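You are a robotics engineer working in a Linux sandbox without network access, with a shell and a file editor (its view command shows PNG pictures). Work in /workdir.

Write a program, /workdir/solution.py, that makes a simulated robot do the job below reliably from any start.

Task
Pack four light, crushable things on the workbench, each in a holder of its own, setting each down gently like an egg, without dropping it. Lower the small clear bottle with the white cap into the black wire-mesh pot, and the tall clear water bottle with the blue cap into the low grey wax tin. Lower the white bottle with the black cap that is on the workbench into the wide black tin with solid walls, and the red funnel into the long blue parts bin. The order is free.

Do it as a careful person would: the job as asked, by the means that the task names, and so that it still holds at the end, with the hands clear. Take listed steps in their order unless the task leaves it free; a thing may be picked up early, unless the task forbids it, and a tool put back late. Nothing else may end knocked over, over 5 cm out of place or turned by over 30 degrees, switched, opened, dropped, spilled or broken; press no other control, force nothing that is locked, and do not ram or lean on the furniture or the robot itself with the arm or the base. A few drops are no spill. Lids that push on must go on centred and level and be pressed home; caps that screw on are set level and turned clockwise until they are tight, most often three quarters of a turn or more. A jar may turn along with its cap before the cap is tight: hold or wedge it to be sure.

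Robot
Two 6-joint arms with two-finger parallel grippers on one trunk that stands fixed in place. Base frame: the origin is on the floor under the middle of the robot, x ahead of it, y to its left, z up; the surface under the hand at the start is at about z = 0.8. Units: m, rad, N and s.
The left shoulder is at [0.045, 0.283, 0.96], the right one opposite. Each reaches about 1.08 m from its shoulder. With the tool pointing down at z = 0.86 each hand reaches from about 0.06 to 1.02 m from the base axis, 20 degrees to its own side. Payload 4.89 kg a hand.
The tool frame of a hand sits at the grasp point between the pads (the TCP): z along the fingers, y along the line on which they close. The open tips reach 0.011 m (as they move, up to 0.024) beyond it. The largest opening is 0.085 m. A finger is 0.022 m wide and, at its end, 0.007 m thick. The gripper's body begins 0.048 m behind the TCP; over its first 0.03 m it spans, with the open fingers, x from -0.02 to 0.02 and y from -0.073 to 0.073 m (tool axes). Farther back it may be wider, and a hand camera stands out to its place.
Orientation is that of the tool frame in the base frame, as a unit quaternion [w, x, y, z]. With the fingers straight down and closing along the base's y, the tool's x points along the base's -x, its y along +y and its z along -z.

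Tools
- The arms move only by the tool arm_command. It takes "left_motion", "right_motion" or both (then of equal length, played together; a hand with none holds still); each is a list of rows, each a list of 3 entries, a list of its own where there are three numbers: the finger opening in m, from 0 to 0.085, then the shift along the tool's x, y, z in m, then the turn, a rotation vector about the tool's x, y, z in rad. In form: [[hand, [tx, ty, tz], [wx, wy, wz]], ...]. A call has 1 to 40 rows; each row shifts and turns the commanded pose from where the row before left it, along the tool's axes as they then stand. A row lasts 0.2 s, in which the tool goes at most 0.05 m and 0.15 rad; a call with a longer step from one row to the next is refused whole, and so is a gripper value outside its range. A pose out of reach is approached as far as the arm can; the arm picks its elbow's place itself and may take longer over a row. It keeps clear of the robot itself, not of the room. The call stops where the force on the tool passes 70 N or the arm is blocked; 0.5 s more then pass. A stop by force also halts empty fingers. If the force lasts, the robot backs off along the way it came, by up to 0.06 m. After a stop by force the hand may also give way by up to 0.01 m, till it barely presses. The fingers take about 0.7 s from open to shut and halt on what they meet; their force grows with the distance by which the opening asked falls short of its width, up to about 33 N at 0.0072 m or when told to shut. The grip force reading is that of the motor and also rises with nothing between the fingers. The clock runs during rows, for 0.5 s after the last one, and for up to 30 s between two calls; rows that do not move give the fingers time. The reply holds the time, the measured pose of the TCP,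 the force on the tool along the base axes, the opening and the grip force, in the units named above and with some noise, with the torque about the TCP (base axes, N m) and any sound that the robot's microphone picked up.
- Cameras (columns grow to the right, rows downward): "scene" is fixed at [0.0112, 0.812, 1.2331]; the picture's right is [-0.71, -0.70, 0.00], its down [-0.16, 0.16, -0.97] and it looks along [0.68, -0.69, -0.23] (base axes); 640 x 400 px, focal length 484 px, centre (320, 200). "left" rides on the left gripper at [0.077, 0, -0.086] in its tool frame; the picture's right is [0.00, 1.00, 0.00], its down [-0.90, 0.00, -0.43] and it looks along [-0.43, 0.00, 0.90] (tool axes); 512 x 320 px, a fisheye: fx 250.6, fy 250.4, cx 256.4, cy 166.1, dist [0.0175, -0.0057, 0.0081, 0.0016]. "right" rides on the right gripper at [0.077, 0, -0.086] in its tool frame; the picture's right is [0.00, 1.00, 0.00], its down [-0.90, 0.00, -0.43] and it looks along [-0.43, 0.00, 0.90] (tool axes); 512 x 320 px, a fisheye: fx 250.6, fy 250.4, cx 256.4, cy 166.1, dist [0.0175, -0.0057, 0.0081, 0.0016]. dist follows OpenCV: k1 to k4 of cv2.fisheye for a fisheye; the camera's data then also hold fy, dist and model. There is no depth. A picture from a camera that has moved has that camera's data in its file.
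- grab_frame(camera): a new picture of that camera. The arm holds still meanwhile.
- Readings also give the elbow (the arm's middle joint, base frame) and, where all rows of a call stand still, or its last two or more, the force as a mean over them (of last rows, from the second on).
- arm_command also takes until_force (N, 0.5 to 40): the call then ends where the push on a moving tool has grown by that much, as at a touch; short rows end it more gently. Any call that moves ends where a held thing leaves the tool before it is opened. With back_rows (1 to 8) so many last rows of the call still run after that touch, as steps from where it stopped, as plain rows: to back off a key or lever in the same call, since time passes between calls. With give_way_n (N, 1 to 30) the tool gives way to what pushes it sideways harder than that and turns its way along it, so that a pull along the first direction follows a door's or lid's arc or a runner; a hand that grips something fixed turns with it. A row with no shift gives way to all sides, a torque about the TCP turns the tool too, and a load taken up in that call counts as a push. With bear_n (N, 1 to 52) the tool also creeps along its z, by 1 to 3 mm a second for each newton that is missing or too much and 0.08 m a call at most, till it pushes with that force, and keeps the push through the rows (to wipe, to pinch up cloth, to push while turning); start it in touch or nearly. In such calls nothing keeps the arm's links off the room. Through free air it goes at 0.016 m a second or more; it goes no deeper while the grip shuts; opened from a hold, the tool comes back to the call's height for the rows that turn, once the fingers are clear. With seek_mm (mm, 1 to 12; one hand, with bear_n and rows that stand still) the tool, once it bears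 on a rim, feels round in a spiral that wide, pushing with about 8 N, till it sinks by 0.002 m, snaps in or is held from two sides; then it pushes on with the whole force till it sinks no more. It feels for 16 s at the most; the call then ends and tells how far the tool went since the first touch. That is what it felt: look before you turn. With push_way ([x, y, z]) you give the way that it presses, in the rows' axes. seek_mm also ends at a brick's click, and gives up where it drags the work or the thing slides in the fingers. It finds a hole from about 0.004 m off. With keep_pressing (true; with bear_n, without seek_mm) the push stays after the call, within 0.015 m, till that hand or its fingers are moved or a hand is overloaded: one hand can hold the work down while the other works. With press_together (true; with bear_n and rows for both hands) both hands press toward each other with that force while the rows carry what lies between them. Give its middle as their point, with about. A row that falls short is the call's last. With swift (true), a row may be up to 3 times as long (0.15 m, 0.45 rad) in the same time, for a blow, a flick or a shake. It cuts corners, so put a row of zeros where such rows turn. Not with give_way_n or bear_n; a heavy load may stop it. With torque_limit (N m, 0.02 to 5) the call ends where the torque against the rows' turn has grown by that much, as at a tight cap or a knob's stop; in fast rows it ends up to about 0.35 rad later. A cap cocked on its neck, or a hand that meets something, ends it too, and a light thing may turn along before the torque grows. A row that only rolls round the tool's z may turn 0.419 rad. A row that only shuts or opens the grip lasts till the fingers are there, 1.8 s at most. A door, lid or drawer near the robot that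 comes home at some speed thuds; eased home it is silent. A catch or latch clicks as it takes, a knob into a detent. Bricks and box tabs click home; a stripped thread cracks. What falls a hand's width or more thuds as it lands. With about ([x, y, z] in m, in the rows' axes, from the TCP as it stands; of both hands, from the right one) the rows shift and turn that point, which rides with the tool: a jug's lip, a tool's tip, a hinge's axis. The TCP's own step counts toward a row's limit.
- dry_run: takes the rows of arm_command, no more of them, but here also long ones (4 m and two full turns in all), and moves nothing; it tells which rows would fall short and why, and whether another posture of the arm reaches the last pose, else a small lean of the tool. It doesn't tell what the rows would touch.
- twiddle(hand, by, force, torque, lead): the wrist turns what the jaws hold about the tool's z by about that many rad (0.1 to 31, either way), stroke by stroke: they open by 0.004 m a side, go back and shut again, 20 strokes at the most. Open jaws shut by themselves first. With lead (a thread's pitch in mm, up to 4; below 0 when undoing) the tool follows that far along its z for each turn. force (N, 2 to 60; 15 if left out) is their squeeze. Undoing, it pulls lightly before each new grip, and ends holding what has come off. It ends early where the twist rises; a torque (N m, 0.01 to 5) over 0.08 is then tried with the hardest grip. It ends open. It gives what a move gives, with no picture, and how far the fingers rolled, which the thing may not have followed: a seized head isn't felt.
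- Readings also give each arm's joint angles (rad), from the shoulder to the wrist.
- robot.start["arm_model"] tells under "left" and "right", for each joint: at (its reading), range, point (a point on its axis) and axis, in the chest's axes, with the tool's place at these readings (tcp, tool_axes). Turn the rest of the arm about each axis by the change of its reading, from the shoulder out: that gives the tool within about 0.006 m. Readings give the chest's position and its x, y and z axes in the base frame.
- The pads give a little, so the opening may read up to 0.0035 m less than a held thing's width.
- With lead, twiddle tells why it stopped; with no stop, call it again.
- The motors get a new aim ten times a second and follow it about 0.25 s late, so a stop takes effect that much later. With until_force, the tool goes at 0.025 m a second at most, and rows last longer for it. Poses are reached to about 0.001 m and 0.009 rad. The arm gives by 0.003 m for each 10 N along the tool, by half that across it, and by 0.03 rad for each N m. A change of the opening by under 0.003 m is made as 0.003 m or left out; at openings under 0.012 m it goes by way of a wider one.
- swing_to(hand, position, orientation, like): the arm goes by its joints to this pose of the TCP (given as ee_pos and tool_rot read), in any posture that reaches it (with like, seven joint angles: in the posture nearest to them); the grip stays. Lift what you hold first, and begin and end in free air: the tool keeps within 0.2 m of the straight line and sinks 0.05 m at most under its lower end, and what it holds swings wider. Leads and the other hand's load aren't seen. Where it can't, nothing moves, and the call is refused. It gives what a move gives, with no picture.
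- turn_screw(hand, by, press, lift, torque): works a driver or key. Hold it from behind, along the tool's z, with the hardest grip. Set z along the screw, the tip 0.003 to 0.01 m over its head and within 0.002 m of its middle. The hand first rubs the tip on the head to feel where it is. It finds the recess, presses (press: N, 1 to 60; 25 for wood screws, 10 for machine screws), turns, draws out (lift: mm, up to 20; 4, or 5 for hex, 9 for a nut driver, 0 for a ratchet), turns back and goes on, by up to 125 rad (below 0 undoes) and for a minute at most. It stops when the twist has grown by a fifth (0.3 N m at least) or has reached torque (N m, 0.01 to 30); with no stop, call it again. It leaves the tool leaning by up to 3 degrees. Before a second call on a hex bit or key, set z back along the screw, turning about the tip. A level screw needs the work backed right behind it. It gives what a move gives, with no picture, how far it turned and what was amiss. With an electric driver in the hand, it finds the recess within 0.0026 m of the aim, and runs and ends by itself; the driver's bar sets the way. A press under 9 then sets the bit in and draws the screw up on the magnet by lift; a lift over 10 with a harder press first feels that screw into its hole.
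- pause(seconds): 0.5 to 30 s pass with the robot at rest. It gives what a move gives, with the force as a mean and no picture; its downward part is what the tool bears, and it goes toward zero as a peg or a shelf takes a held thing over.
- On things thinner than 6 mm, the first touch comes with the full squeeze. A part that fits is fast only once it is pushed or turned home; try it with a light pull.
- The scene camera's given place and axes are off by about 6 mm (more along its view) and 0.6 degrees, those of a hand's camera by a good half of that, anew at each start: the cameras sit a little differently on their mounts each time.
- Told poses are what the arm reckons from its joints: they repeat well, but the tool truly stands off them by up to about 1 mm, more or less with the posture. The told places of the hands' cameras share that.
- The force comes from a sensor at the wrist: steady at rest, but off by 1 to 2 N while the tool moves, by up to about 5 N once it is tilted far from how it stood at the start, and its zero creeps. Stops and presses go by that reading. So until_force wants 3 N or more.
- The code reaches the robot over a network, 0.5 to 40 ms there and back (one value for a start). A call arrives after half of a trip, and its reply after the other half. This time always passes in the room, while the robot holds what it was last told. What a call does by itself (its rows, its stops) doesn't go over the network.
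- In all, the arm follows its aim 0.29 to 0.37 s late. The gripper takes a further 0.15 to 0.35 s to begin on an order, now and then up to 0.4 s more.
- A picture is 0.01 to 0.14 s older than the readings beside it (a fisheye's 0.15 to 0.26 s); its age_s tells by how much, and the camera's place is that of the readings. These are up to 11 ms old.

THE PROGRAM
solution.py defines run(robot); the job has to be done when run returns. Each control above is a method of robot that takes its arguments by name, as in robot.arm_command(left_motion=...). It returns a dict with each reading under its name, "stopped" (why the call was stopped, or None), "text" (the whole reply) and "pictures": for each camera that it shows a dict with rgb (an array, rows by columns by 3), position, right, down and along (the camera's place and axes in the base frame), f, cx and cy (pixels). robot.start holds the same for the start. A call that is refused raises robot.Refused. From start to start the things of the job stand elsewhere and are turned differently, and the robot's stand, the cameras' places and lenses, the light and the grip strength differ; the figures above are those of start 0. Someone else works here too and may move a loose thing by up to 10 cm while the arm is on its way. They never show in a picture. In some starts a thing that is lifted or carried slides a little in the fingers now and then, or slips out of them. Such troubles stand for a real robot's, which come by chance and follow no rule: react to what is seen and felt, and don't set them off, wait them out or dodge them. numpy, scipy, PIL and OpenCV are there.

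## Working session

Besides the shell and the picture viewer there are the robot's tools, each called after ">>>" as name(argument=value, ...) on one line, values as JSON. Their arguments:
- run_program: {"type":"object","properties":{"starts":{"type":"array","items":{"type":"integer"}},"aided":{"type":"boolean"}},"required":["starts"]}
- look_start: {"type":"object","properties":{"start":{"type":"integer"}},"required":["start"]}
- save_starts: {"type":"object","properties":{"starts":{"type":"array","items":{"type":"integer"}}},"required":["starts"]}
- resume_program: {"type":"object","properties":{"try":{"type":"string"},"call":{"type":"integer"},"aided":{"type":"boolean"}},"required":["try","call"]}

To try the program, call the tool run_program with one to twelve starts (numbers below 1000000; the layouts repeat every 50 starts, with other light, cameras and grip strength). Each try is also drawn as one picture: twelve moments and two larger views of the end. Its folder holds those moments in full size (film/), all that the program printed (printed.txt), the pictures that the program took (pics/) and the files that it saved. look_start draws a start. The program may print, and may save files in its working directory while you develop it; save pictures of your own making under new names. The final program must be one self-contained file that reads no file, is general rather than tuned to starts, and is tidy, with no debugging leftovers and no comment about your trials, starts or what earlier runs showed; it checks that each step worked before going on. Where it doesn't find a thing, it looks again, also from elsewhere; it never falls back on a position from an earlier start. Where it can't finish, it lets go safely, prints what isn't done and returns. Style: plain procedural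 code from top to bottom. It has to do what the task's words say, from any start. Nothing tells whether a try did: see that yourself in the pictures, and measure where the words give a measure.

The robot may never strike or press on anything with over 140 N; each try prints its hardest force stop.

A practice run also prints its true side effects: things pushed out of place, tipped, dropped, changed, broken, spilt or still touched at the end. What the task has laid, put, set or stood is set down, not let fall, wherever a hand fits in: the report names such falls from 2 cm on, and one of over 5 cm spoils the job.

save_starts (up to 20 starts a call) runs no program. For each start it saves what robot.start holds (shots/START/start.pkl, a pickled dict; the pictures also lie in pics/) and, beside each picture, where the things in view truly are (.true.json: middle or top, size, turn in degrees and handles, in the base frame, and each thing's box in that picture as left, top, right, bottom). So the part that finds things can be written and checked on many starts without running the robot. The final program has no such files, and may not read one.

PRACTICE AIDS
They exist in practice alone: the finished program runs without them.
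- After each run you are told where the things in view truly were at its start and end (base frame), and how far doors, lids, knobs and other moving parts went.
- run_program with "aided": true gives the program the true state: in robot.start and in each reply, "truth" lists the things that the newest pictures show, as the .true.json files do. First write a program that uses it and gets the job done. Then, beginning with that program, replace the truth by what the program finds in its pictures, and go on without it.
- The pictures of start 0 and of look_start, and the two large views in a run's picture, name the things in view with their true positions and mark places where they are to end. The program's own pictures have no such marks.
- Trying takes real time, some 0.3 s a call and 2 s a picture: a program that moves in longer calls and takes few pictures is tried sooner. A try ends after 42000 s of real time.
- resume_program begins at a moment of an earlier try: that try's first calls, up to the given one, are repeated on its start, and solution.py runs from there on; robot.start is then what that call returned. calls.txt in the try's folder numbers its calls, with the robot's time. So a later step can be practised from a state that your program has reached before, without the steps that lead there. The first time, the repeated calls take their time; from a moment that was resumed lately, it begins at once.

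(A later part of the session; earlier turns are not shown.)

```bash
cd /workdir && ls && ls dev && wc -l dev/main.py && cat dev/build.sh && sed -n 1,330p dev/main.py
```

```text
__pycache__
dev
pics
runs
shots
solution.py
start0
aided0.py
an1.py
build.sh
cal.py
col.py
colours.py
ev.py
geo.py
grip.py
harness.py
held.py
kin.py
lib.py
m.png
m0.png
m1.png
m2.png
m3.png
m4.png
main.py
main_v1.py
margins.py
mc.py
plantest.py
prof.py
rep.py
replay.py
scores.py
see.py
sheet.py
tab.py
tr.sh
x_crush.py
x_faults.py
x_forget.py
834 dev/main.py
cd /workdir
if [ "$1" = final ]; then grep -v '# DEV$' dev/main.py > solution.py; else cat dev/main.py dev/harness.py $1 > solution.py; fi
python3 -m py_compile solution.py
"""Pack three bottles and a funnel, each into its own holder.

A hand pose is (x, y, z, heading, lean). The jaws always close along a level line, the hand's
camera is on the side that the heading names, and the fingers lean from straight down toward it.
A leaning hand reaches the holders, and its camera then looks straight down on what it grips.
A place is (x, y, z, ax, ay, az): the middle of a thing's foot and its axis, or, for the bin,
the level direction across it.
"""
import contextlib
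import itertools

import cv2
import numpy as np
from scipy.optimize import least_squares
from scipy.spatial import cKDTree
from scipy.spatial.transform import Rotation

UP = np.array([0.0, 0.0, 1.0])
BENCH = 0.8
HOLDER_FLOOR = 0.004
SAFE_Z = 1.09
SIDES = {"left": 1, "right": -1}
HOLDER = {"funnel": "blue bin", "white bottle": "black tin",
          "small bottle": "mesh pot", "water bottle": "wax tin"}

# Shapes of the round things, as (height, radius) from the foot up.
PROFILE = {
    "small bottle": [(0, .0228), (.11, .0228), (.122, .018), (.128, .012), (.139, .0143), (.152, .0143)],
    "water bottle": [(0, .03), (.155, .03), (.183, .023), (.191, .013), (.199, .016), (.213, .016)],
    "white bottle": [(0, .028), (.1, .028), (.118, .021), (.125, .013), (.13, .0163), (.145, .0163)],
    "funnel": [(0, .043), (.003, .043), (.055, .006), (.094, .004)],
    "mesh pot": [(0, .04), (.098, .04)],
    "wax tin": [(0, .043), (.05, .043)],
    "black tin": [(0, .059), (.112, .059)],
}
BIN_HALF = (.075, .1175)
BIN_HEIGHT = .125
# The stiff part that is gripped, cap or spout: its height and width.
GRIP = {"small bottle": (.145, .0286), "water bottle": (.206, .0319),
        "white bottle": (.138, .0327), "funnel": (.077, .0128)}
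PAD_DEPTH = .014
# How much wider and narrower than that part the jaws are when open and when gripping.
GAP = .026
SQUEEZE = .0025
LEAST_ROOM = 0
# How far off the middle of its holder a thing can stand.
PLAY = {"small bottle": .015, "water bottle": .011, "white bottle": .017, "funnel": .025}

# What a camera sees of a thing: outlines of cylinders (low, high, radius),
# and colours on circles (height, radius).
OUTLINES = {
    "small bottle": [(.139, .152, .0143)],
    "water bottle": [(.199, .213, .016)],
    "white bottle": [(.13, .145, .0163)],
    "funnel": [(.001, .003, .043)],
    "mesh pot": [(.002, .097, .04), (.097, .097, .04), (.003, .003, .039)],
    "wax tin": [(.001, .05, .043), (.05, .05, .0425)],
    "black tin": [(.001, .112, .0585), (.112, .112, .045)],
}
PATCHES = {
    "small bottle": [("white", [(.152, .004), (.152, .01)])],
    "water bottle": [("sky", [(.213, .005), (.213, .012)])],
    "white bottle": [("glossy black", [(.145, .005), (.145, .012)]), ("white", [(.108, .024)])],
    "funnel": [("red", [(.006, .037), (.03, .02), (.055, .002)])],
    "mesh pot": [("black", [(.004, .02), (.004, .033)])],
    "wax tin": [("metal", [(.047, .037), (.004, .037)])],
    "black tin": [("black", [(.112, .052), (.112, .037), (.01, .05)])],
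}
# What is left of a light colour in the shadow of the hand.
SHADED = {"white": "grey", "sky": "blue"}
# All things of the job, the easiest to recognise first, with the likeness that a search asks of each.
THINGS = {"funnel": .18, "water bottle": .36, "white bottle": .2, "blue bin": .38,
          "black tin": .3, "small bottle": .28, "mesh pot": .36, "wax tin": .22}
# The likeness from which one view shows a thing still in its place, and from which it shows it elsewhere.
STILL_THERE = .15
SURE = .45

# Poses to look from, given for the left hand. The first tour also turns the camera round.
FIRST_TOUR = [(.68, .26, 1.16, -3.1, 0), (.68, .34, 1.13, -2.3, .25), (.74, .28, 1.12, -1.5, .45),
              (.78, .24, 1.12, -.6, .3), (.56, .1, 1.22, -.6, .65)]
CHECK_TOUR = [(.78, .36, 1.12, -.3, .4), (.78, .08, 1.12, -.7, .4)]
SEARCH_TOUR = [(.64, .5, 1.12, -.7, .4), (.6, .27, 1.12, -.5, .4), (.6, .06, 1.12, -.8, .4)]
REST = (.52, .42, 1.22, -.15, .65)
TRIES = 6


class Trouble(Exception):
    """A step did not work."""


# ---------------------------------------------------------------- geometry

def ramp(x, zero, one):
    return np.clip((x - zero) / (one - zero), 0, 1)


def unit(v):
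    return v / (np.linalg.norm(v, axis=-1, keepdims=True) + 1e-12)


def lattice(xs, ys, zs):
    return np.stack(np.meshgrid(xs, ys, zs, indexing="ij"), -1).reshape(-1, 3)


def apart(a, b):
    return np.linalg.norm(a[..., :2] - b[..., :2], axis=-1)


def at_height(pose, z):
    return np.r_[pose[:2], z, pose[3:]]


def surface(name, place):
    """Points on the walls of a thing."""
    foot, axis = place[:3], place[3:]
    if name == "blue bin":
        (hx, hy), zs = BIN_HALF, np.linspace(0, BIN_HEIGHT, 12)
        local = np.vstack([lattice((-hx, hx), np.linspace(-hy, hy, 24), zs),
                           lattice(np.linspace(-hx, hx, 16), (-hy, hy), zs)])
        return foot + local @ np.array([axis, np.cross(UP, axis), UP])
    heights, radii = np.transpose(PROFILE[name])
    h, angle = lattice(np.linspace(0, heights[-1], 20), np.arange(24) * np.pi / 12, 0).T[:2]
    r = np.interp(h, heights, radii)
    across = unit(np.cross(axis, np.eye(3)[np.argmin(abs(axis))]))
    return foot + np.c_[h, r * np.cos(angle), r * np.sin(angle)] @ np.array([axis, across, np.cross(axis, across)])


def seat(places, name):
    """Where a thing stands once it is packed."""
    return np.r_[places[HOLDER[name]][:2], BENCH + HOLDER_FLOOR, UP]


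def packed(places, name):
    holder = HOLDER[name]
    return name in places and holder in places and apart(places[name], places[holder]) < PLAY[name] + .008


def tool_axes(poses):
    """The tool's x, y and z as rows."""
    ch, sh = np.cos(poses[..., 3]), np.sin(poses[..., 3])
    cl, sl = np.cos(poses[..., 4]), np.sin(poses[..., 4])
    return np.stack([np.stack([cl * ch, cl * sh, sl], -1), np.stack([sh, -ch, 0 * ch], -1),
                     np.stack([sl * ch, sl * sh, -cl], -1)], -2)


def ahead(pose):
    return np.array([np.cos(pose[3]), np.sin(pose[3]), 0])


def hand_at(point, heading, lean):
    """The hand pose that has this point between the pads."""
    pose = np.r_[point, heading, lean]
    pose[:3] -= PAD_DEPTH * tool_axes(pose)[2]
    return pose


def hand_on(name, place, heading, lean):
    return hand_at(place[:3] + GRIP[name][0] * place[3:], heading, lean)


# ---------------------------------------------------------------- pictures

def project(view, points):
    d = np.float32(points) - np.float32(view["eye"])
    x, y, z = (d @ axis for axis in np.float32(view["axes"].T))
    r = np.hypot(x, y) + 1e-9
    t = np.arctan2(r, z)
    k, t2 = np.float32(view["dist"]), t * t
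    s = t * (1 + t2 * (k[0] + t2 * (k[1] + t2 * (k[2] + t2 * k[3])))) / r
    return np.float32(np.stack([view["cx"] + view["f"] * x * s, view["cy"] + view["fy"] * y * s], -1))


def sample(image, pixels):
    return cv2.remap(image, pixels, None, cv2.INTER_LINEAR)


def without(view, *solids):
    """The view with the parts that these solids cover left out."""
    free = view["free"].copy()
    for points in solids:
        cv2.fillConvexPoly(free, cv2.convexHull(np.int32(np.round(project(view, points)))), 0)
    return dict(view, free=free)


def gripper_solids(opening):
    tip, half = .025 - .013 * (opening / .085) ** 2, opening / 2
    pad = lattice((-.013, .013), (half - .001, half + .011), (tip - .045, tip + .002))
    link = np.vstack([lattice((-.02, .02), (half - .002, half + .024), (tip - .042, tip - .06)),
                      lattice((-.02, .02), (.006, .073), -.075)])
    palm = lattice((-.03, .03), (-.05, .05), (-.055, -.08))
    return [palm, pad, link, pad * [1, -1, 1], link * [1, -1, 1]]


def tool_rotation(reading, side):
    return Rotation.from_quat(np.roll(reading[side + "_tool_rot"], -1)).as_matrix()


def make_view(picture, reading, side):
    """A picture with its camera, its edges, and its colours as they differ from the bench's wood."""
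    u, _, vt = np.linalg.svd(np.c_[picture["right"], picture["down"], picture["along"]])
    rows, cols = np.indices(picture["rgb"].shape[:2])
    in_lens = np.hypot(cols - picture["cx"], rows - picture["cy"]) < 1.1 * picture["f"]
    view = dict(picture, eye=np.array(picture["position"]), axes=u @ vt, free=np.float32(in_lens))
    view = without(view, *(reading[side + "_ee_pos"] + points @ tool_rotation(reading, side).T
                           for points in gripper_solids(reading[side + "_opening"])))

    log = np.log(cv2.GaussianBlur(np.float32(picture["rgb"]), (0, 0), .6) + 8)
    tone = np.stack([log[..., 1], log[..., 0] - log[..., 1], log[..., 2] - log[..., 1]], -1)
    pixels = project(view, lattice(np.arange(.6, 1, .01), np.arange(-.55, .6, .01), BENCH)[None])
    wood = sample(tone, pixels)[sample(view["free"], pixels) > .99]
    wood = wood[(wood[:, 0] > 4) & (abs(wood[:, 1] - .1) < .2) & (abs(wood[:, 2] + .15) < .25)]
    tone -= np.median(wood if len(wood) > 30 else tone[view["free"] > 0], 0)

    light, red, blue = np.moveaxis(tone, -1, 0)
    grey = ramp(np.hypot(red + .09, blue - .15), .165, .085)
    cool = ramp(blue - red, .42, .68) * ramp(red, -.05, -.2)
    view.update({"grey": grey, "white": grey * ramp(light, -.5, .2), "black": grey * ramp(light, .1, -.5),
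                 "glossy black": grey * ramp(light, 1.3, -.4),
                 "metal": np.maximum(grey, .6 * ramp(red, -.08, -.14)) * ramp(light, -1, -.4),
                 "blue": cool, "sky": cool * ramp(light, -.7, -.2), "red": ramp(red - np.maximum(blue, 0), .3, .65)})

    tone = tone * np.float32([1, 2, 2])
    gx, gy = (cv2.Sobel(tone, -1, i, 1 - i, scale=1 / 8) for i in (1, 0))
    grain = np.stack([gx * gx - gy * gy, 2 * gx * gy, gx * gx + gy * gy], -1).sum(2)
    grain = cv2.GaussianBlur(grain, (0, 0), 1)
    view.update(tone=tone, grain=grain[..., :2] / (grain[..., 2:] + .02 ** 2))
    return view


def remounted(view, mount):
    """The view with its camera shifted and turned to where it truly sits."""
    return dict(view, eye=view["eye"] + view["axes"] @ mount[:3],
                axes=view["axes"] @ Rotation.from_rotvec(mount[3:]).as_matrix())


def fit_mount(views):
    """The camera's shift and turn on its mount that make the rays to the same features meet."""
    sift = cv2.SIFT_create(contrastThreshold=.015, enable_precise_upscale=True)
    features = {}
    for i, view in enumerate(views):
        keys, codes = sift.detectAndCompute(cv2.cvtColor(view["rgb"], cv2.COLOR_RGB2GRAY),
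                                            cv2.erode(np.uint8(view["free"]), np.ones((15, 15))))
        if len(keys) > 10:
            lens = np.array([[view["f"], 0, view["cx"]], [0, view["fy"], view["cy"]], [0, 0, 1]])
            flat = cv2.fisheye.undistortPoints(np.array([[k.pt for k in keys]]), lens, np.array(view["dist"]))[0]
            features[i] = unit(np.c_[flat, np.ones(len(flat))]), codes
    pairs = [(i, j, features[i][0][best.queryIdx], features[j][0][best.trainIdx])
             for i, j in itertools.combinations(features, 2)
             for best, second in cv2.BFMatcher().knnMatch(features[i][1], features[j][1], k=2)
             if best.distance < .75 * second.distance]
    mount, spread = np.zeros(6), np.repeat([.003, .006], 3)
    if len(pairs) < 100:
        return mount
    first, second, ray1, ray2 = map(np.array, zip(*pairs))
    axes, eyes = np.array([v["axes"] for v in views]), np.array([v["eye"] for v in views])

    def miss(guess):
        turned, shifted = axes @ Rotation.from_rotvec(guess[3:]).as_matrix(), eyes + axes @ guess[:3]
        a, b = np.einsum("nij,nj->ni", turned[first], ray1), np.einsum("nij,nj->ni", turned[second], ray2)
        base = shifted[second] - shifted[first]
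        na, nb = np.cross(base, a), np.cross(base, b)
        return views[0]["f"] * np.sum(na * b, 1) / np.sqrt(np.sum(na ** 2 + nb ** 2, 1) + 1e-12)

    for limit in (10, 3, 1):
        good = abs(miss(mount)) < limit
        mount = least_squares(lambda guess: np.r_[miss(guess)[good], .3 * guess / spread], mount,
                              loss="soft_l1", f_scale=limit / 3, x_scale=spread).x
    return mount


# ---------------------------------------------------------------- finding things

def around(places, eye, heights, radii, angles):
    """Points round the axes of these places; the angle counts from the side that faces the eye."""
    foot, axis = places[:, :3], places[:, 3:]
    across = unit(np.cross(axis, eye - foot + 1e-6))
    frame = np.float32(np.stack([axis, np.cross(across, axis), across], 1))
    local = np.stack(np.broadcast_arrays(heights, radii * np.cos(angles), radii * np.sin(angles)), -1)
    return np.float32(foot[:, None]) + np.float32(local) @ frame


def bin_marks(places, view, blur):
    foot, axis = places[:, None, :3], places[:, 3:]
    frame = np.stack([axis, np.cross(UP, axis), np.broadcast_to(UP, axis.shape)], 1)
    (hx, hy), width = BIN_HALF, max(blur, .003)
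    inner, outer = (foot + np.vstack([lattice((-hx - w, hx + w), np.linspace(-.1, .1, 7), 0),
                                      lattice(np.linspace(-.06, .06, 7), hy + w, 0)]) @ frame
                    for w in (-width, width))
    facing = np.sum((view["eye"] - inner) * (outer - inner), -1, keepdims=True) > 0
    rise = np.where(facing, .002, BIN_HEIGHT) * UP
    walls = lattice((.006 - hx, hx - .006), np.linspace(.008 - hy, hy - .006, 5), (.005, BIN_HEIGHT - .004))
    return inner + rise, outer + rise, [("blue", foot + walls @ frame)]


def outlines(cylinders, places, view, blur):
    """Points just inside and just outside the outlines of these cylinders."""
    eye, foot, axis = view["eye"], places[:, :3], places[:, 3:]
    low, high, radius = np.repeat(cylinders, 20, 0).T
    angles = (np.arange(len(low)) + .5) * np.pi / 10
    off_axis = np.linalg.norm(np.cross(eye - foot, axis), axis=1, keepdims=True)
    heights = np.where(off_axis * np.cos(angles) > radius, low, high)
    pixel = np.linalg.norm(foot + high[0] * axis - eye, axis=1, keepdims=True) / view["f"]
    width = np.maximum(blur, 1.6 * pixel)
    return [around(places, eye, heights, radius + w, angles) for w in (-width, width)]


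def marks(name, places, view, blur):
    """Points just inside and just outside a thing's outlines, and points of known colour."""
    if name == "blue bin":
        return bin_marks(places, view, blur)
    patches = []
    for colour, circles in PATCHES[name]:
        h, r = np.repeat(circles, 8, 0).T
        patches.append((colour, around(places, view["eye"], h, r, np.arange(len(h)) * np.pi / 4)))
    return *outlines(OUTLINES[name], places, view, blur), patches


def edges(view, inner, outer, exact=True):
    """How much an edge runs between each two points, and whether the view shows both."""
    a, b = project(view, inner), project(view, outer)
    contrast = np.sum((sample(view["tone"], a) - sample(view["tone"], b)) ** 2, -1)
    edge = contrast / (contrast + .2 ** 2)
    if exact:
        dx, dy = np.moveaxis(unit(b - a), -1, 0)
        cos, sin = np.moveaxis(sample(view["grain"], (a + b) / 2), -1, 0)
        edge *= ramp(cos * (dx * dx - dy * dy) + sin * 2 * dx * dy, .3, .85)
    return edge, sample(view["free"], a) * sample(view["free"], b) > .99


def likeness(name, places, views, blur, exact=True):
```

```bash
cd /workdir && sed -n 330,760p dev/main.py
```

```text
def likeness(name, places, views, blur, exact=True):
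    """From 0 to 1, how much the views look as if the thing were at each of these places."""
    sums = counts = nearest = 0
    for view in views:
        inner, outer, patches = marks(name, places, view, blur)
        terms = [edges(view, inner, outer, exact)]
        for colour, points in patches:
            pixels = project(view, points)
            value = sample(view[colour], pixels)
            if colour in SHADED:
                shade = ramp(np.linalg.norm(points - view["eye"], axis=-1), .26, .16)
                value = np.maximum(value, shade * sample(view[SHADED[colour]], pixels))
            terms.append((value, sample(view["free"], pixels) > .99))
        weight = np.linalg.norm(places[:, :3] - view["eye"], axis=1) ** -3
        sums = sums + weight * np.array([(value * shown).mean(1) for value, shown in terms])
        counts = counts + weight * np.array([shown.mean(1) for _, shown in terms])
        nearest = np.maximum(nearest, weight)
    return np.prod(sums / np.maximum(counts, .55 * nearest), 0)


def nearby(name, place, reach, step):
    """Places on a level grid round this one; the bin may also be turned."""
    shifts = lattice(*(np.arange(-r, r + 1e-6, step) for r in np.broadcast_to(reach, 2)), 0)
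    turns = np.arange(-3, 4) * 10 * step if name == "blue bin" else [0]
    return np.vstack([np.c_[place[:3] + shifts, np.tile(Rotation.from_rotvec(turn * UP).apply(place[3:]), (len(shifts), 1))]
                      for turn in turns])


def find(name, views, guess, reach, taken=None):
    """The best place for the thing within reach of the guess and off the taken points, and its likeness."""
    step = .012 if name == "blue bin" else .005
    places = nearby(name, guess, reach, step)
    rough = np.concatenate([likeness(name, places[i:i + 4000], views, .7 * step, exact=False)
                            for i in range(0, len(places), 4000)])
    if taken is not None:
        radius = BIN_HALF[0] if name == "blue bin" else PROFILE[name][0][1]
        rough[cKDTree(taken[:, :2]).query(places[:, :2], distance_upper_bound=radius)[0] < .85 * radius] = -1
    found = []
    while len(found) < 6 and (not found or rough.max() > 0):
        place = places[np.argmax(rough)]
        rough[apart(places, place) < 5 * step] = -1
        for fine in (step / 2.5, step / 5):
            close = nearby(name, place, 5 * fine, fine)
            scores = likeness(name, close, views, fine)
            place = np.average(close, 0, np.maximum(scores - .75 * scores.max(), 1e-9))
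        found.append((place, scores.max()))
    return max(found, key=lambda item: item[1])


# ---------------------------------------------------------------- planning

def arm_base(side):
    return np.array([.06, SIDES[side] * .42, .96])


def arm_balls(side, poses, opening):
    """Whether the arm reaches all these poses, and the middles and radii of balls that cover it."""
    sign, base, axes = SIDES[side], arm_base(side), tool_axes(poses)
    wrist = poses[:, :3] - .242 * axes[:, 2]
    d = wrist - base
    bearing = np.arctan2(d[:, 1], d[:, 0]) + sign * np.arcsin(.134 / np.maximum(apart(wrist, base), .134))
    sideways = np.c_[-np.sin(bearing), np.cos(bearing), 0 * bearing]
    link = np.cross(axes[:, 2], sideways)
    knuckle = wrist - .1 * unit(link)
    forearm_end = knuckle + sign * .127 * sideways
    stretch = np.linalg.norm(forearm_end - base, axis=1)
    roll = sign * np.arctan2(-np.sum(axes[:, 1] * link, 1), -np.sum(axes[:, 0] * link, 1))
    wound = abs(roll - np.pi - sign * (poses[:, 3] - bearing))
    reaches = np.all((stretch < .8) & (stretch > .25) & (abs(roll) < 3) & (wound < 2)
                     & (np.linalg.norm(link, axis=1) > .4))

    half = opening / 2
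    finger = np.array([(0, half + .002, .012, .012), (0, half + .004, -.01, .013), (0, half + .01, -.035, .02),
                       (0, .028 + half / 2, -.062, .024), (0, .04, -.09, .028)])
    hand = np.vstack([finger, finger * [1, -1, 1, 1],
                      [(0, 0, -.075, .03), (0, 0, -.115, .042), (0, 0, -.16, .045), (0, 0, -.2, .045),
                       (0, 0, -.242, .06), (.08, 0, -.095, .035)]])
    joints = np.stack([knuckle, (knuckle + forearm_end) / 2, forearm_end], 1)
    middles = np.concatenate([poses[:, None, :3] + hand[:, :3] @ axes, joints], 1)
    return reaches, middles, np.r_[hand[:, 3], .06, .06, .06]


def clearance(side, poses, opening, obstacles):
    """The arm's least distance from the obstacles and the bench in these poses; -1 if out of reach."""
    reaches, middles, radii = arm_balls(side, np.array(poses), opening)
    if not reaches:
        return -1
    return np.min(np.minimum(obstacles.query(middles)[0], middles[..., 2] - BENCH + .01) - radii)


def others(places, *names):
    """Points on all known things but the named ones."""
    return np.vstack([np.zeros((1, 3))] + [surface(n, place) for n, place in places.items() if n not in names])


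def column(pose, top):
    return [at_height(pose, z) for z in np.linspace(pose[2], top, 8)]


def lookout(pose):
    """A pose short of this one, from which the held thing does not hide what is under this one."""
    return pose - np.r_[(.05 + .12 * pose[4]) * ahead(pose), 0, 0]


def carry_height(name, way, points):
    """How high the hand goes along the way for the held thing to clear these points."""
    track = np.vstack([np.linspace(a[:2], b[:2], 25) for a, b in zip(way, way[1:])])
    near = cKDTree(track).query(points[:, :2])[0] < PROFILE[name][0][1] + .04
    return max(SAFE_Z, np.max(points[near, 2], initial=BENCH) + GRIP[name][0] + .045)


def plan_job(places, name, sides=SIDES, leans=(.3, .42, .54, .66, .78, .9)):
    """The hand, lean and headings that take a thing to its holder with the most room to spare."""
    points = others(places, name)
    obstacles, opening = cKDTree(points), GRIP[name][1] + GAP
    best = {"worth": -9, "room": -1}
    for side, lean in itertools.product(sides, leans):
        ends = []
        for place in (places[name], seat(places, name)):
            d = place[:2] - arm_base(side)[:2]
            options = []
            for turn in np.arange(.12, 1.6, .18):
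                pose = hand_on(name, place, np.arctan2(d[1], d[0]) - SIDES[side] * turn, lean)
                room = clearance(side, column(pose, SAFE_Z), opening, obstacles)
                options.append((min(room, .025) - .006 * turn - .01 * np.linalg.norm(d), room, pose))
            ends.append(max(options, key=lambda option: option[0]))
        (worth1, room1, take), (worth2, room2, put) = ends
        worth = worth1 + worth2 + min(room1, room2, .015) - .01 * abs(lean - .45)
        if worth > best["worth"]:
            way = [take, lookout(put), put]
            height = carry_height(name, way, points)
            if clearance(side, [at_height(pose, height) for pose in way], opening, obstacles) > 0:
                best = {"worth": worth, "room": min(room1, room2), "side": side, "take": take, "put": put}
    return best


def next_job(places, names):
    """The first thing of the order in which the things are least in each other's way."""
    worth = {}
    for name in names:
        rest = [n for n in names if n != name]
        for count in range(len(names)):
            for packed in itertools.combinations(rest, count):
                then = {**places, **{n: seat(places, n) for n in packed}}
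                worth[name, frozenset(packed)] = plan_job(then, name)["worth"]
    return max(itertools.permutations(names),
               key=lambda order: round(sum(worth[n, frozenset(order[:i])] for i, n in enumerate(order)), 3))[0]


# ---------------------------------------------------------------- moving and looking

def hand_pose(rig, side):
    reading = rig["reading"]
    r, joints = tool_rotation(reading, side), reading[side + "_joint angles"]
    wound = SIDES[side] * (joints[6] - np.pi - joints[0])
    heading = wound + (np.arctan2(r[0, 1], -r[1, 1]) - wound + np.pi) % (2 * np.pi) - np.pi
    return np.r_[reading[side + "_ee_pos"], heading, np.arctan2(r[2, 0], -r[2, 2])]


def play(rig, side, steps, **options):
    """Run these shifts and turns; returns why they were stopped, or None."""
    rows = [[float(rig["opening"][side]), list(map(float, shift)), list(map(float, turn))] for shift, turn in steps]
    for i in range(0, len(rows), 40):
        try:
            rig["reading"] = rig["robot"].arm_command(**{side + "_motion": rows[i:i + 40]}, **options)
        except rig["robot"].Refused as refusal:
            raise Trouble(f"a move was refused: {refusal}") from refusal
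        if rig["reading"]["stopped"]:
            return rig["reading"]["stopped"]
    return None


def steps_through(rig, side, poses):
    position, axes = rig["reading"][side + "_ee_pos"], tool_rotation(rig["reading"], side).T
    steps = []
    for pose in poses:
        steps.append((axes @ (pose[:3] - position), Rotation.from_matrix(axes @ tool_axes(pose).T).as_rotvec()))
        position, axes = pose[:3], tool_axes(pose)
    return steps


def move(rig, side, goal, stride=.04):
    """Go straight to the pose, starting and ending softly, and come to rest there."""
    start = hand_pose(rig, side)
    change = goal - start
    count = 2 + int(np.pi / 2 * max(np.linalg.norm(change[:3]), np.linalg.norm(change[3:]) / 3.2) / stride)
    shares = np.r_[(1 - np.cos(np.linspace(0, np.pi, count + 1)[1:])) / 2, 1, 1]
    stopped = play(rig, side, steps_through(rig, side, start + shares[:, None] * change))
    if np.linalg.norm(hand_pose(rig, side)[:3] - goal[:3]) > .006:
        raise Trouble(f"the {side} hand did not arrive: {stopped or 'out of reach'}")


def feel_down(rig, side, goal, stride, slack=0):
    """Sink to the pose, or to a touch; one well above the pose has to be felt twice."""
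    felt = np.inf
    for _ in range(6):
        top = hand_pose(rig, side)[2]
        poses = [at_height(goal, z) for z in np.linspace(top, goal[2], 2 + int(abs(top - goal[2]) / stride))[1:]]
        stopped = play(rig, side, steps_through(rig, side, [*poses, goal, goal]), until_force=3)
        pose = hand_pose(rig, side)
        if not stopped or pose[2] < goal[2] + .002 + slack or abs(pose[2] - felt) < .002:
            return
        felt, stride = pose[2], .001
        move(rig, side, at_height(pose, felt + .005))


def set_jaws(rig, side, opening):
    rig["opening"][side] = np.clip(opening, 0, .085)
    play(rig, side, [(np.zeros(3), np.zeros(3))] * 4)


def rise(rig, side):
    pose = hand_pose(rig, side)
    if pose[2] < SAFE_Z - .005:
        move(rig, side, at_height(pose, SAFE_Z), .025)


def mirrored(pose, side):
    return np.multiply(pose, [1, SIDES[side], 1, SIDES[side], 1])


def park(rig, side):
    rise(rig, side)
    if np.linalg.norm(hand_pose(rig, side) - mirrored(REST, side)) > .03:
        rig["opening"][side] = .085
        move(rig, side, mirrored(REST, side))


def look(rig, side):
    picture = rig["robot"].grab_frame(camera=side)["pictures"][side]
    return remounted(make_view(picture, rig["reading"], side), rig["mount"][side])


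def tour(rig, side, stops):
    """Views from these poses and from the parking pose."""
    views = []
    rise(rig, side)
    rig["opening"][side] = .085
    for stop in [*stops, REST]:
        move(rig, side, mirrored(stop, side))
        views.append(look(rig, side))
    return views


def first_look(rig):
    """Views of the whole bench, with which each hand's camera is also calibrated."""
    views = []
    for side in SIDES:
        raw = tour(rig, side, FIRST_TOUR)
        rig["mount"][side] = fit_mount(raw)
        views += [remounted(view, rig["mount"][side]) for view in raw]
    print("mount", {k: (v * 1000).round(1) for k, v in rig["mount"].items()})  # DEV
    return views


def locate(name, views, places, guess, reach):
    """Find a thing where no other one stands; a holder is judged by the parts that nothing hides."""
    if name in HOLDER:
        return find(name, views, guess, reach, others(places, name))
    loads = [n for n in HOLDER if n in places]
    views = [without(view, *(surface(n, places[n]) for n in loads)) for view in views]
    return find(name, views, guess, reach, others(places, name, *(n for n in loads if HOLDER[n] == name)))


def search(views, places):
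    """Search the bench, as far as the hands reach, for the things that have no place."""
    for name in THINGS:
        if name not in places:
            middle = np.r_[.76, 0, BENCH, (1, 0, 0) if name == "blue bin" else UP]
            place, score = locate(name, views, places, middle, (.26, .66))
            print("search", name, place.round(3), round(score, 2))  # DEV
            if score > THINGS[name]:
                places[name] = place


def survey(rig, places):
    """Look over the bench again, and from more poses for what is not seen in its place."""
    for side in SIDES:
        park(rig, side)
    views = [view for side in SIDES for view in tour(rig, side, CHECK_TOUR)]
    for name in THINGS:
        if name in places:  # DEV
            print("confirm", name, *(lambda p, s: (p.round(3), round(s, 2)))(*locate(name, views, places, places[name], 0)))  # DEV
        if name in places and locate(name, views, places, places[name], 0)[1] < STILL_THERE:
            del places[name]
    if len(places) < len(THINGS):
        search(views + [view for side in SIDES for view in tour(rig, side, SEARCH_TOUR)], places)


def follow(view, places, name):
    """Find a thing again round its last place; returns whether it has been moved."""
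    last = places[name]
    place, score = locate(name, [view], places, last, 0)
    elsewhere, best = locate(name, [view], places, last, .13)
    if best > SURE and (best > score + .15 or apart(place, elsewhere) < .02):
        place, score = elsewhere, best
    print("follow", name, place.round(4), round(score, 2), "shift", apart(place, last).round(4))  # DEV
    if score < STILL_THERE:
        raise Trouble(f"the {name} is not where it was")
    places[name] = place
    return apart(place, last) > .008


def in_sight(view, places):
    """The things, not yet packed or filled, whose places the view shows whole."""
    names = []
    for name in [n for pair in HOLDER.items() if not packed(places, pair[0]) for n in pair if n in places]:
        clear = without(view, *(surface(n, places[n]) for n in HOLDER if n in places and n != name))
        if edges(clear, *marks(name, places[name][None], view, 0)[:2])[1].all():
            names.append(name)
    return names


def notice(view, places, names):
    """Enter the new places of named things that are clearly seen elsewhere; returns whether there are any."""
    moved = False
    for name in names:
        place, score = locate(name, [view], places, places[name], .11)
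        if apart(place, places[name]) > .02 and score > .25 + locate(name, [view], places, places[name], 0)[1]:  # DEV
            print("notice", name, place.round(4), round(score, 2), locate(name, [view], places, places[name], 0))  # DEV
        if apart(place, places[name]) > .02 and score > SURE + locate(name, [view], places, places[name], 0)[1]:
            places[name], moved = place, True
    return moved


def changed(view, places, name):
    """Whether the named thing, which has to be seen, or any other one has been moved."""
    moved = follow(view, places, name)
    return notice(view, places, in_sight(view, places)) or moved


# ---------------------------------------------------------------- packing

def holds(rig, side):
    reading = rig["reading"]
    return reading[side + "_grip_force"] > 1 or reading[side + "_opening"] > rig["opening"][side] + .002


def keep_hold(rig, side):
    """Check the grip, and firm it up if it is slack."""
    reading = rig["reading"]
    if (holds(rig, side) and reading[side + "_grip_force"] < 4
            and reading[side + "_opening"] < rig["opening"][side] + .004):
        set_jaws(rig, side, rig["opening"][side] - .0031)
    if not holds(rig, side):
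        raise Trouble("it is not in the fingers")


def approach(rig, places, name, side, take):
    """Bring the open jaws just over a thing; returns whether everything still stands as planned."""
    park(rig, "left" if side == "right" else "right")
    rise(rig, side)
    rig["opening"][side] = GRIP[name][1] + GAP
    move(rig, side, at_height(take, max(SAFE_Z, take[2] + .1)))
    if changed(look(rig, side), places, name):
        return False
    move(rig, side, at_height(hand_on(name, places[name], *take[3:]), take[2] + .05), .025)
    return not changed(look(rig, side), places, name)


def grasp(rig, places, name, side, take):
    take, width = hand_on(name, places[name], *take[3:]), GRIP[name][1]
    feel_down(rig, side, take, .005)
    if hand_pose(rig, side)[2] > take[2] + .004:
        raise Trouble("the fingers met something on the way down")
    place, score = find(name, [look(rig, side)], places[name], .015)
    print("at", name, place.round(4), round(score, 2))  # DEV
    if score < STILL_THERE or apart(place, places[name]) > .005:
        raise Trouble("it is not between the fingers")
    set_jaws(rig, side, width + .005)
    set_jaws(rig, side, width - SQUEEZE)
    if rig["reading"][side + "_opening"] > width + .004:
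        raise Trouble("the fingers closed on something wider")
    keep_hold(rig, side)


def hanging(rig, side, name, view):
    """The place of the held thing, and how far it has slid forward in the fingers."""
    pose = hand_pose(rig, side)
    foot = pose[:3] + PAD_DEPTH * tool_axes(pose)[2] - GRIP[name][0] * UP
    slides = lattice(np.linspace(-.012, .012, 25), (-.001, 0, .001), np.linspace(-.012, .002, 8))
    places = np.c_[foot + slides @ [ahead(pose), np.cross(UP, ahead(pose)), UP], np.tile(UP, (len(slides), 1))]
    scores = likeness(name, places, [view], .001)
    print("held", name, slides[np.argmax(scores)] * [1, 1, 0], round(scores.max(), 2), round(scores[abs(slides[:, 0]) < .0025].max() / scores.max(), 2))  # DEV
    if scores.max() < SURE or scores[abs(slides[:, 0]) < .0025].max() > .8 * scores.max():
        return np.r_[foot, UP], 0
    weights = np.maximum(scores - .85 * scores.max(), 0)
    return np.average(places, 0, weights), np.average(slides[:, 0], 0, weights)


def bring_over(rig, places, name, side, *way):
    """Lift the held thing clear of all that stands along the way, and bring it over the first pose of that."""
    here = hand_pose(rig, side)
    height = max(here[2], carry_height(name, [here, *way], others(places)))
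    for pose in (at_height(here, height), at_height(way[0], height)):
        if np.linalg.norm(pose - here) > .003:
            move(rig, side, pose, .025)
            keep_hold(rig, side)


def carry(rig, places, name, side, put):
    """Bring the held thing over its holder; returns the hand pose that stands it on the holder's floor."""
    for _ in range(TRIES):
        put = hand_on(name, seat(places, name), *put[3:])
        if clearance(side, column(put, SAFE_Z), GRIP[name][1] + GAP, cKDTree(others(places))) < LEAST_ROOM:
            raise Trouble("the hand has no room at the holder")
        bring_over(rig, places, name, side, lookout(put), put)
        view = look(rig, side)
        held, slide = hanging(rig, side, name, view)
        if changed(without(view, surface(name, held)), places, HOLDER[name]):
            continue
        put = hand_on(name, seat(places, name), *put[3:])
        put[:3] -= slide * ahead(put)
        bring_over(rig, places, name, side, put)
        view = look(rig, side)
        held, _ = hanging(rig, side, name, view)
        if not notice(without(view, surface(name, held)), places, [HOLDER[name]]):
            return put
    raise Trouble(f"the {HOLDER[name]} does not stand still")


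def set_down(rig, side, put):
    """Lower the held thing, slowly at the end, till it is felt to stand."""
    feel_down(rig, side, at_height(put, put[2] + .016), .005)
    keep_hold(rig, side)
    if hand_pose(rig, side)[2] > put[2] + .02:
        raise Trouble("it met something on the way down")
    feel_down(rig, side, at_height(put, put[2] - .008), .001, slack=.008)
    print("touch", (hand_pose(rig, side) - put).round(4))  # DEV
```

```bash
cd /workdir && sed -n 760,1300p dev/main.py
```

```text
def deliver(rig, places, name, side, put):
    """Stand the held thing in its holder or, failing that, back on the bench."""
    take = hand_pose(rig, side)
    del places[name]
    try:
        set_down(rig, side, carry(rig, places, name, side, put))
    except Trouble:
        if holds(rig, side):
            with contextlib.suppress(Trouble):
                bring_over(rig, places, name, side, take)
            set_down(rig, side, at_height(hand_pose(rig, side), take[2]))
        raise


def let_go(rig, side, name):
    for opening in (GRIP[name][1] + .005, GRIP[name][1] + GAP):
        if opening > rig["opening"][side]:
            set_jaws(rig, side, opening)
    pose = hand_pose(rig, side)
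    move(rig, side, at_height(pose, max(SAFE_Z, pose[2] + .07)), .025)


def pack(rig, places, name):
    """Put a thing into its holder; if something was moved meanwhile, only its new place is noted."""
    plan = plan_job(places, name)
    print("plan", name, plan)  # DEV
    if plan["room"] < LEAST_ROOM:
        raise Trouble("no hand has room for it")
    side = plan["side"]
    if not approach(rig, places, name, side, plan["take"]):
        return
    try:
        grasp(rig, places, name, side, plan["take"])
        deliver(rig, places, name, side, plan["put"])
    finally:
        let_go(rig, side, name)
    places[name] = seat(places, name)
    follow(look(rig, side), places, name)
    if not packed(places, name):
        raise Trouble("it is not seen in its holder")


def open_jobs(places, tries):
    return [name for name, holder in HOLDER.items()
            if name in places and holder in places and not packed(places, name) and tries[name] < TRIES]


def run(robot):
    rig = {"robot": robot, "reading": robot.start, "opening": dict.fromkeys(SIDES, .085),
           "mount": {side: np.zeros(6) for side in SIDES}}
    places, tries = {}, dict.fromkeys(HOLDER, 0)
    try:
        search(first_look(rig), places)
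        if len(places) < len(THINGS):
            survey(rig, places)
        while open_jobs(places, tries):
            name = next_job(places, open_jobs(places, tries))
            tries[name] += 1
            try:
                pack(rig, places, name)
            except Trouble as trouble:
                print(f"Trouble with the {name}: {trouble}.")
                places = {n: place for n, place in places.items() if n not in (name, HOLDER[name])}
                survey(rig, places)
            else:
                if not open_jobs(places, tries):
                    survey(rig, places)
    except Trouble as trouble:
        print(f"Stopped: {trouble}.")
    for name, holder in HOLDER.items():
        if packed(places, name):
            print(f"Done: the {name} stands in the {holder}.")
        else:
            print(f"NOT done: the {name} is not seen in the {holder}.")
```

```bash
cd /workdir && sh dev/build.sh && cat dev/harness.py && cat dev/x_faults.py && ls runs | tail -5
```

```text
# ---- dev harness
import pickle as _pk, traceback as _tb, sys as _sys, time as _time
_f = open('trace.txt', 'w'); _LOG = []; _run = run; _RIG = {}
_TN={'small bottle':'small bottle','water bottle':'water bottle','empty dye bottle':'white bottle','funnel':'funnel','pen pot':'mesh pot','wax tin':'wax tin','old dye tin':'black tin','buckle bin':'blue bin'}
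np.set_printoptions(suppress=True, precision=4, linewidth=200)
def print(*a): _f.write(' '.join(map(str, a)) + '\n'); _f.flush()
def _where():
    f = _sys._getframe(2); out = []; name = ''
    while f and f.f_code.co_name != 'run':
        out.append(f.f_code.co_name); name = f.f_locals.get('name', name)
        if 'rig' in f.f_locals: _RIG['rig'] = f.f_locals['rig']
        f = f.f_back
    return '/'.join(out[::-1]), name
class _R:
    def __init__(s, r): s.r = r; s.start = r.start; s.Refused = r.Refused; s.last = r.start; s.n = 0
    def __getattr__(s, k): return getattr(s.r, k)
    def arm_command(s, **k):
        w = _where()
        if '_fault' in globals(): k = _fault(s, w, k)
        r = s.last = s.r.arm_command(**k); s.n += 1
        side = 'left' if 'left_motion' in k else 'right'
        extra = [(a, r[a]) for a in r if a not in s.start and not any(x in a for x in ('joints', 'mean', 'stopped', 'truth'))]
        print('  #%d' % s.n, w[0], side, 't', r['time'], r[side + '_ee_pos'], 'F', r[side + '_force'], 'op %.4f' % k[side + '_motion'][-1][0], r[side + '_opening'], r[side + '_grip_force'], (r['stopped'] or '')[:75], extra or '')
        return r
    def grab_frame(s, camera):
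        r = s.r.grab_frame(camera=camera); s.n += 1; w = _where()
        tr = {_TN[t['name']]: t for t in r.get('truth', []) if t['name'] in _TN}
        _LOG.append((w, camera, r['pictures'][camera], r.get('truth', []), {k: v for k, v in s.last.items() if k not in ('pictures', 'truth')}))
        print('  #%d' % s.n, 'pic', len(_LOG) - 1, w, [(n, t['centre'], t['tilt']) for n, t in tr.items() if n in (w[1], HOLDER.get(w[1]))])
        return r
def run(robot):
    try: _run(_R(robot))
    except Exception: print('CRASH', _tb.format_exc())
    print('cpu', _time.process_time())
    _pk.dump((_LOG, _RIG['rig']['mount']), open('log.pkl', 'wb'))
_done = set()
def _once(k):
    if k in _done: return False
    _done.add(k); print('FAULT', k); return True
_set_jaws = set_jaws
def set_jaws(rig, side, opening):
    name = _where()[1] or _sys._getframe(1).f_locals.get('name')
    if _sys._getframe(1).f_code.co_name == 'grasp' and opening > GRIP[name][1]:
        p = hand_pose(rig, side); mid = p[:3] + PAD_DEPTH * tool_axes(p)[2]
        if name == 'white bottle' and _once('slid'): move(rig, side, hand_at(mid - .007 * ahead(p) + .005 * UP, *p[3:]))
        if name == 'water bottle' and _once('tilt'): move(rig, side, hand_at(mid, p[3], p[4] + .12))
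        if name == 'small bottle' and _once('tilt2'): move(rig, side, hand_at(mid, p[3], p[4] - .08))
    _set_jaws(rig, side, opening)
_carry = carry
def carry(rig, places, name, side, put):
    if name == 'funnel' and _once('slip'):
        p = hand_pose(rig, side); o = rig['opening'][side]
        move(rig, side, at_height(p, p[2] + .012)); _set_jaws(rig, side, .03)
        move(rig, side, at_height(p, p[2] + .05)); _set_jaws(rig, side, o)
    if name == 'small bottle' and _once('holder'): places['mesh pot'] = places['mesh pot'] + [-.05, .06, 0, 0, 0, 0]
    return _carry(rig, places, name, side, put)
_search = search
def search(views, places):
    _search(views, places)
    if _once('missing'): del places['wax tin']
_approach = approach
def approach(rig, places, name, side, take):
    if name == 'white bottle' and _once('other'): places['small bottle'] = places['small bottle'] + [-.06, -.04, 0, 0, 0, 0]
    return _approach(rig, places, name, side, take)
011_start77713
011_start999959
012_start117
012_start400016
012_start57
```

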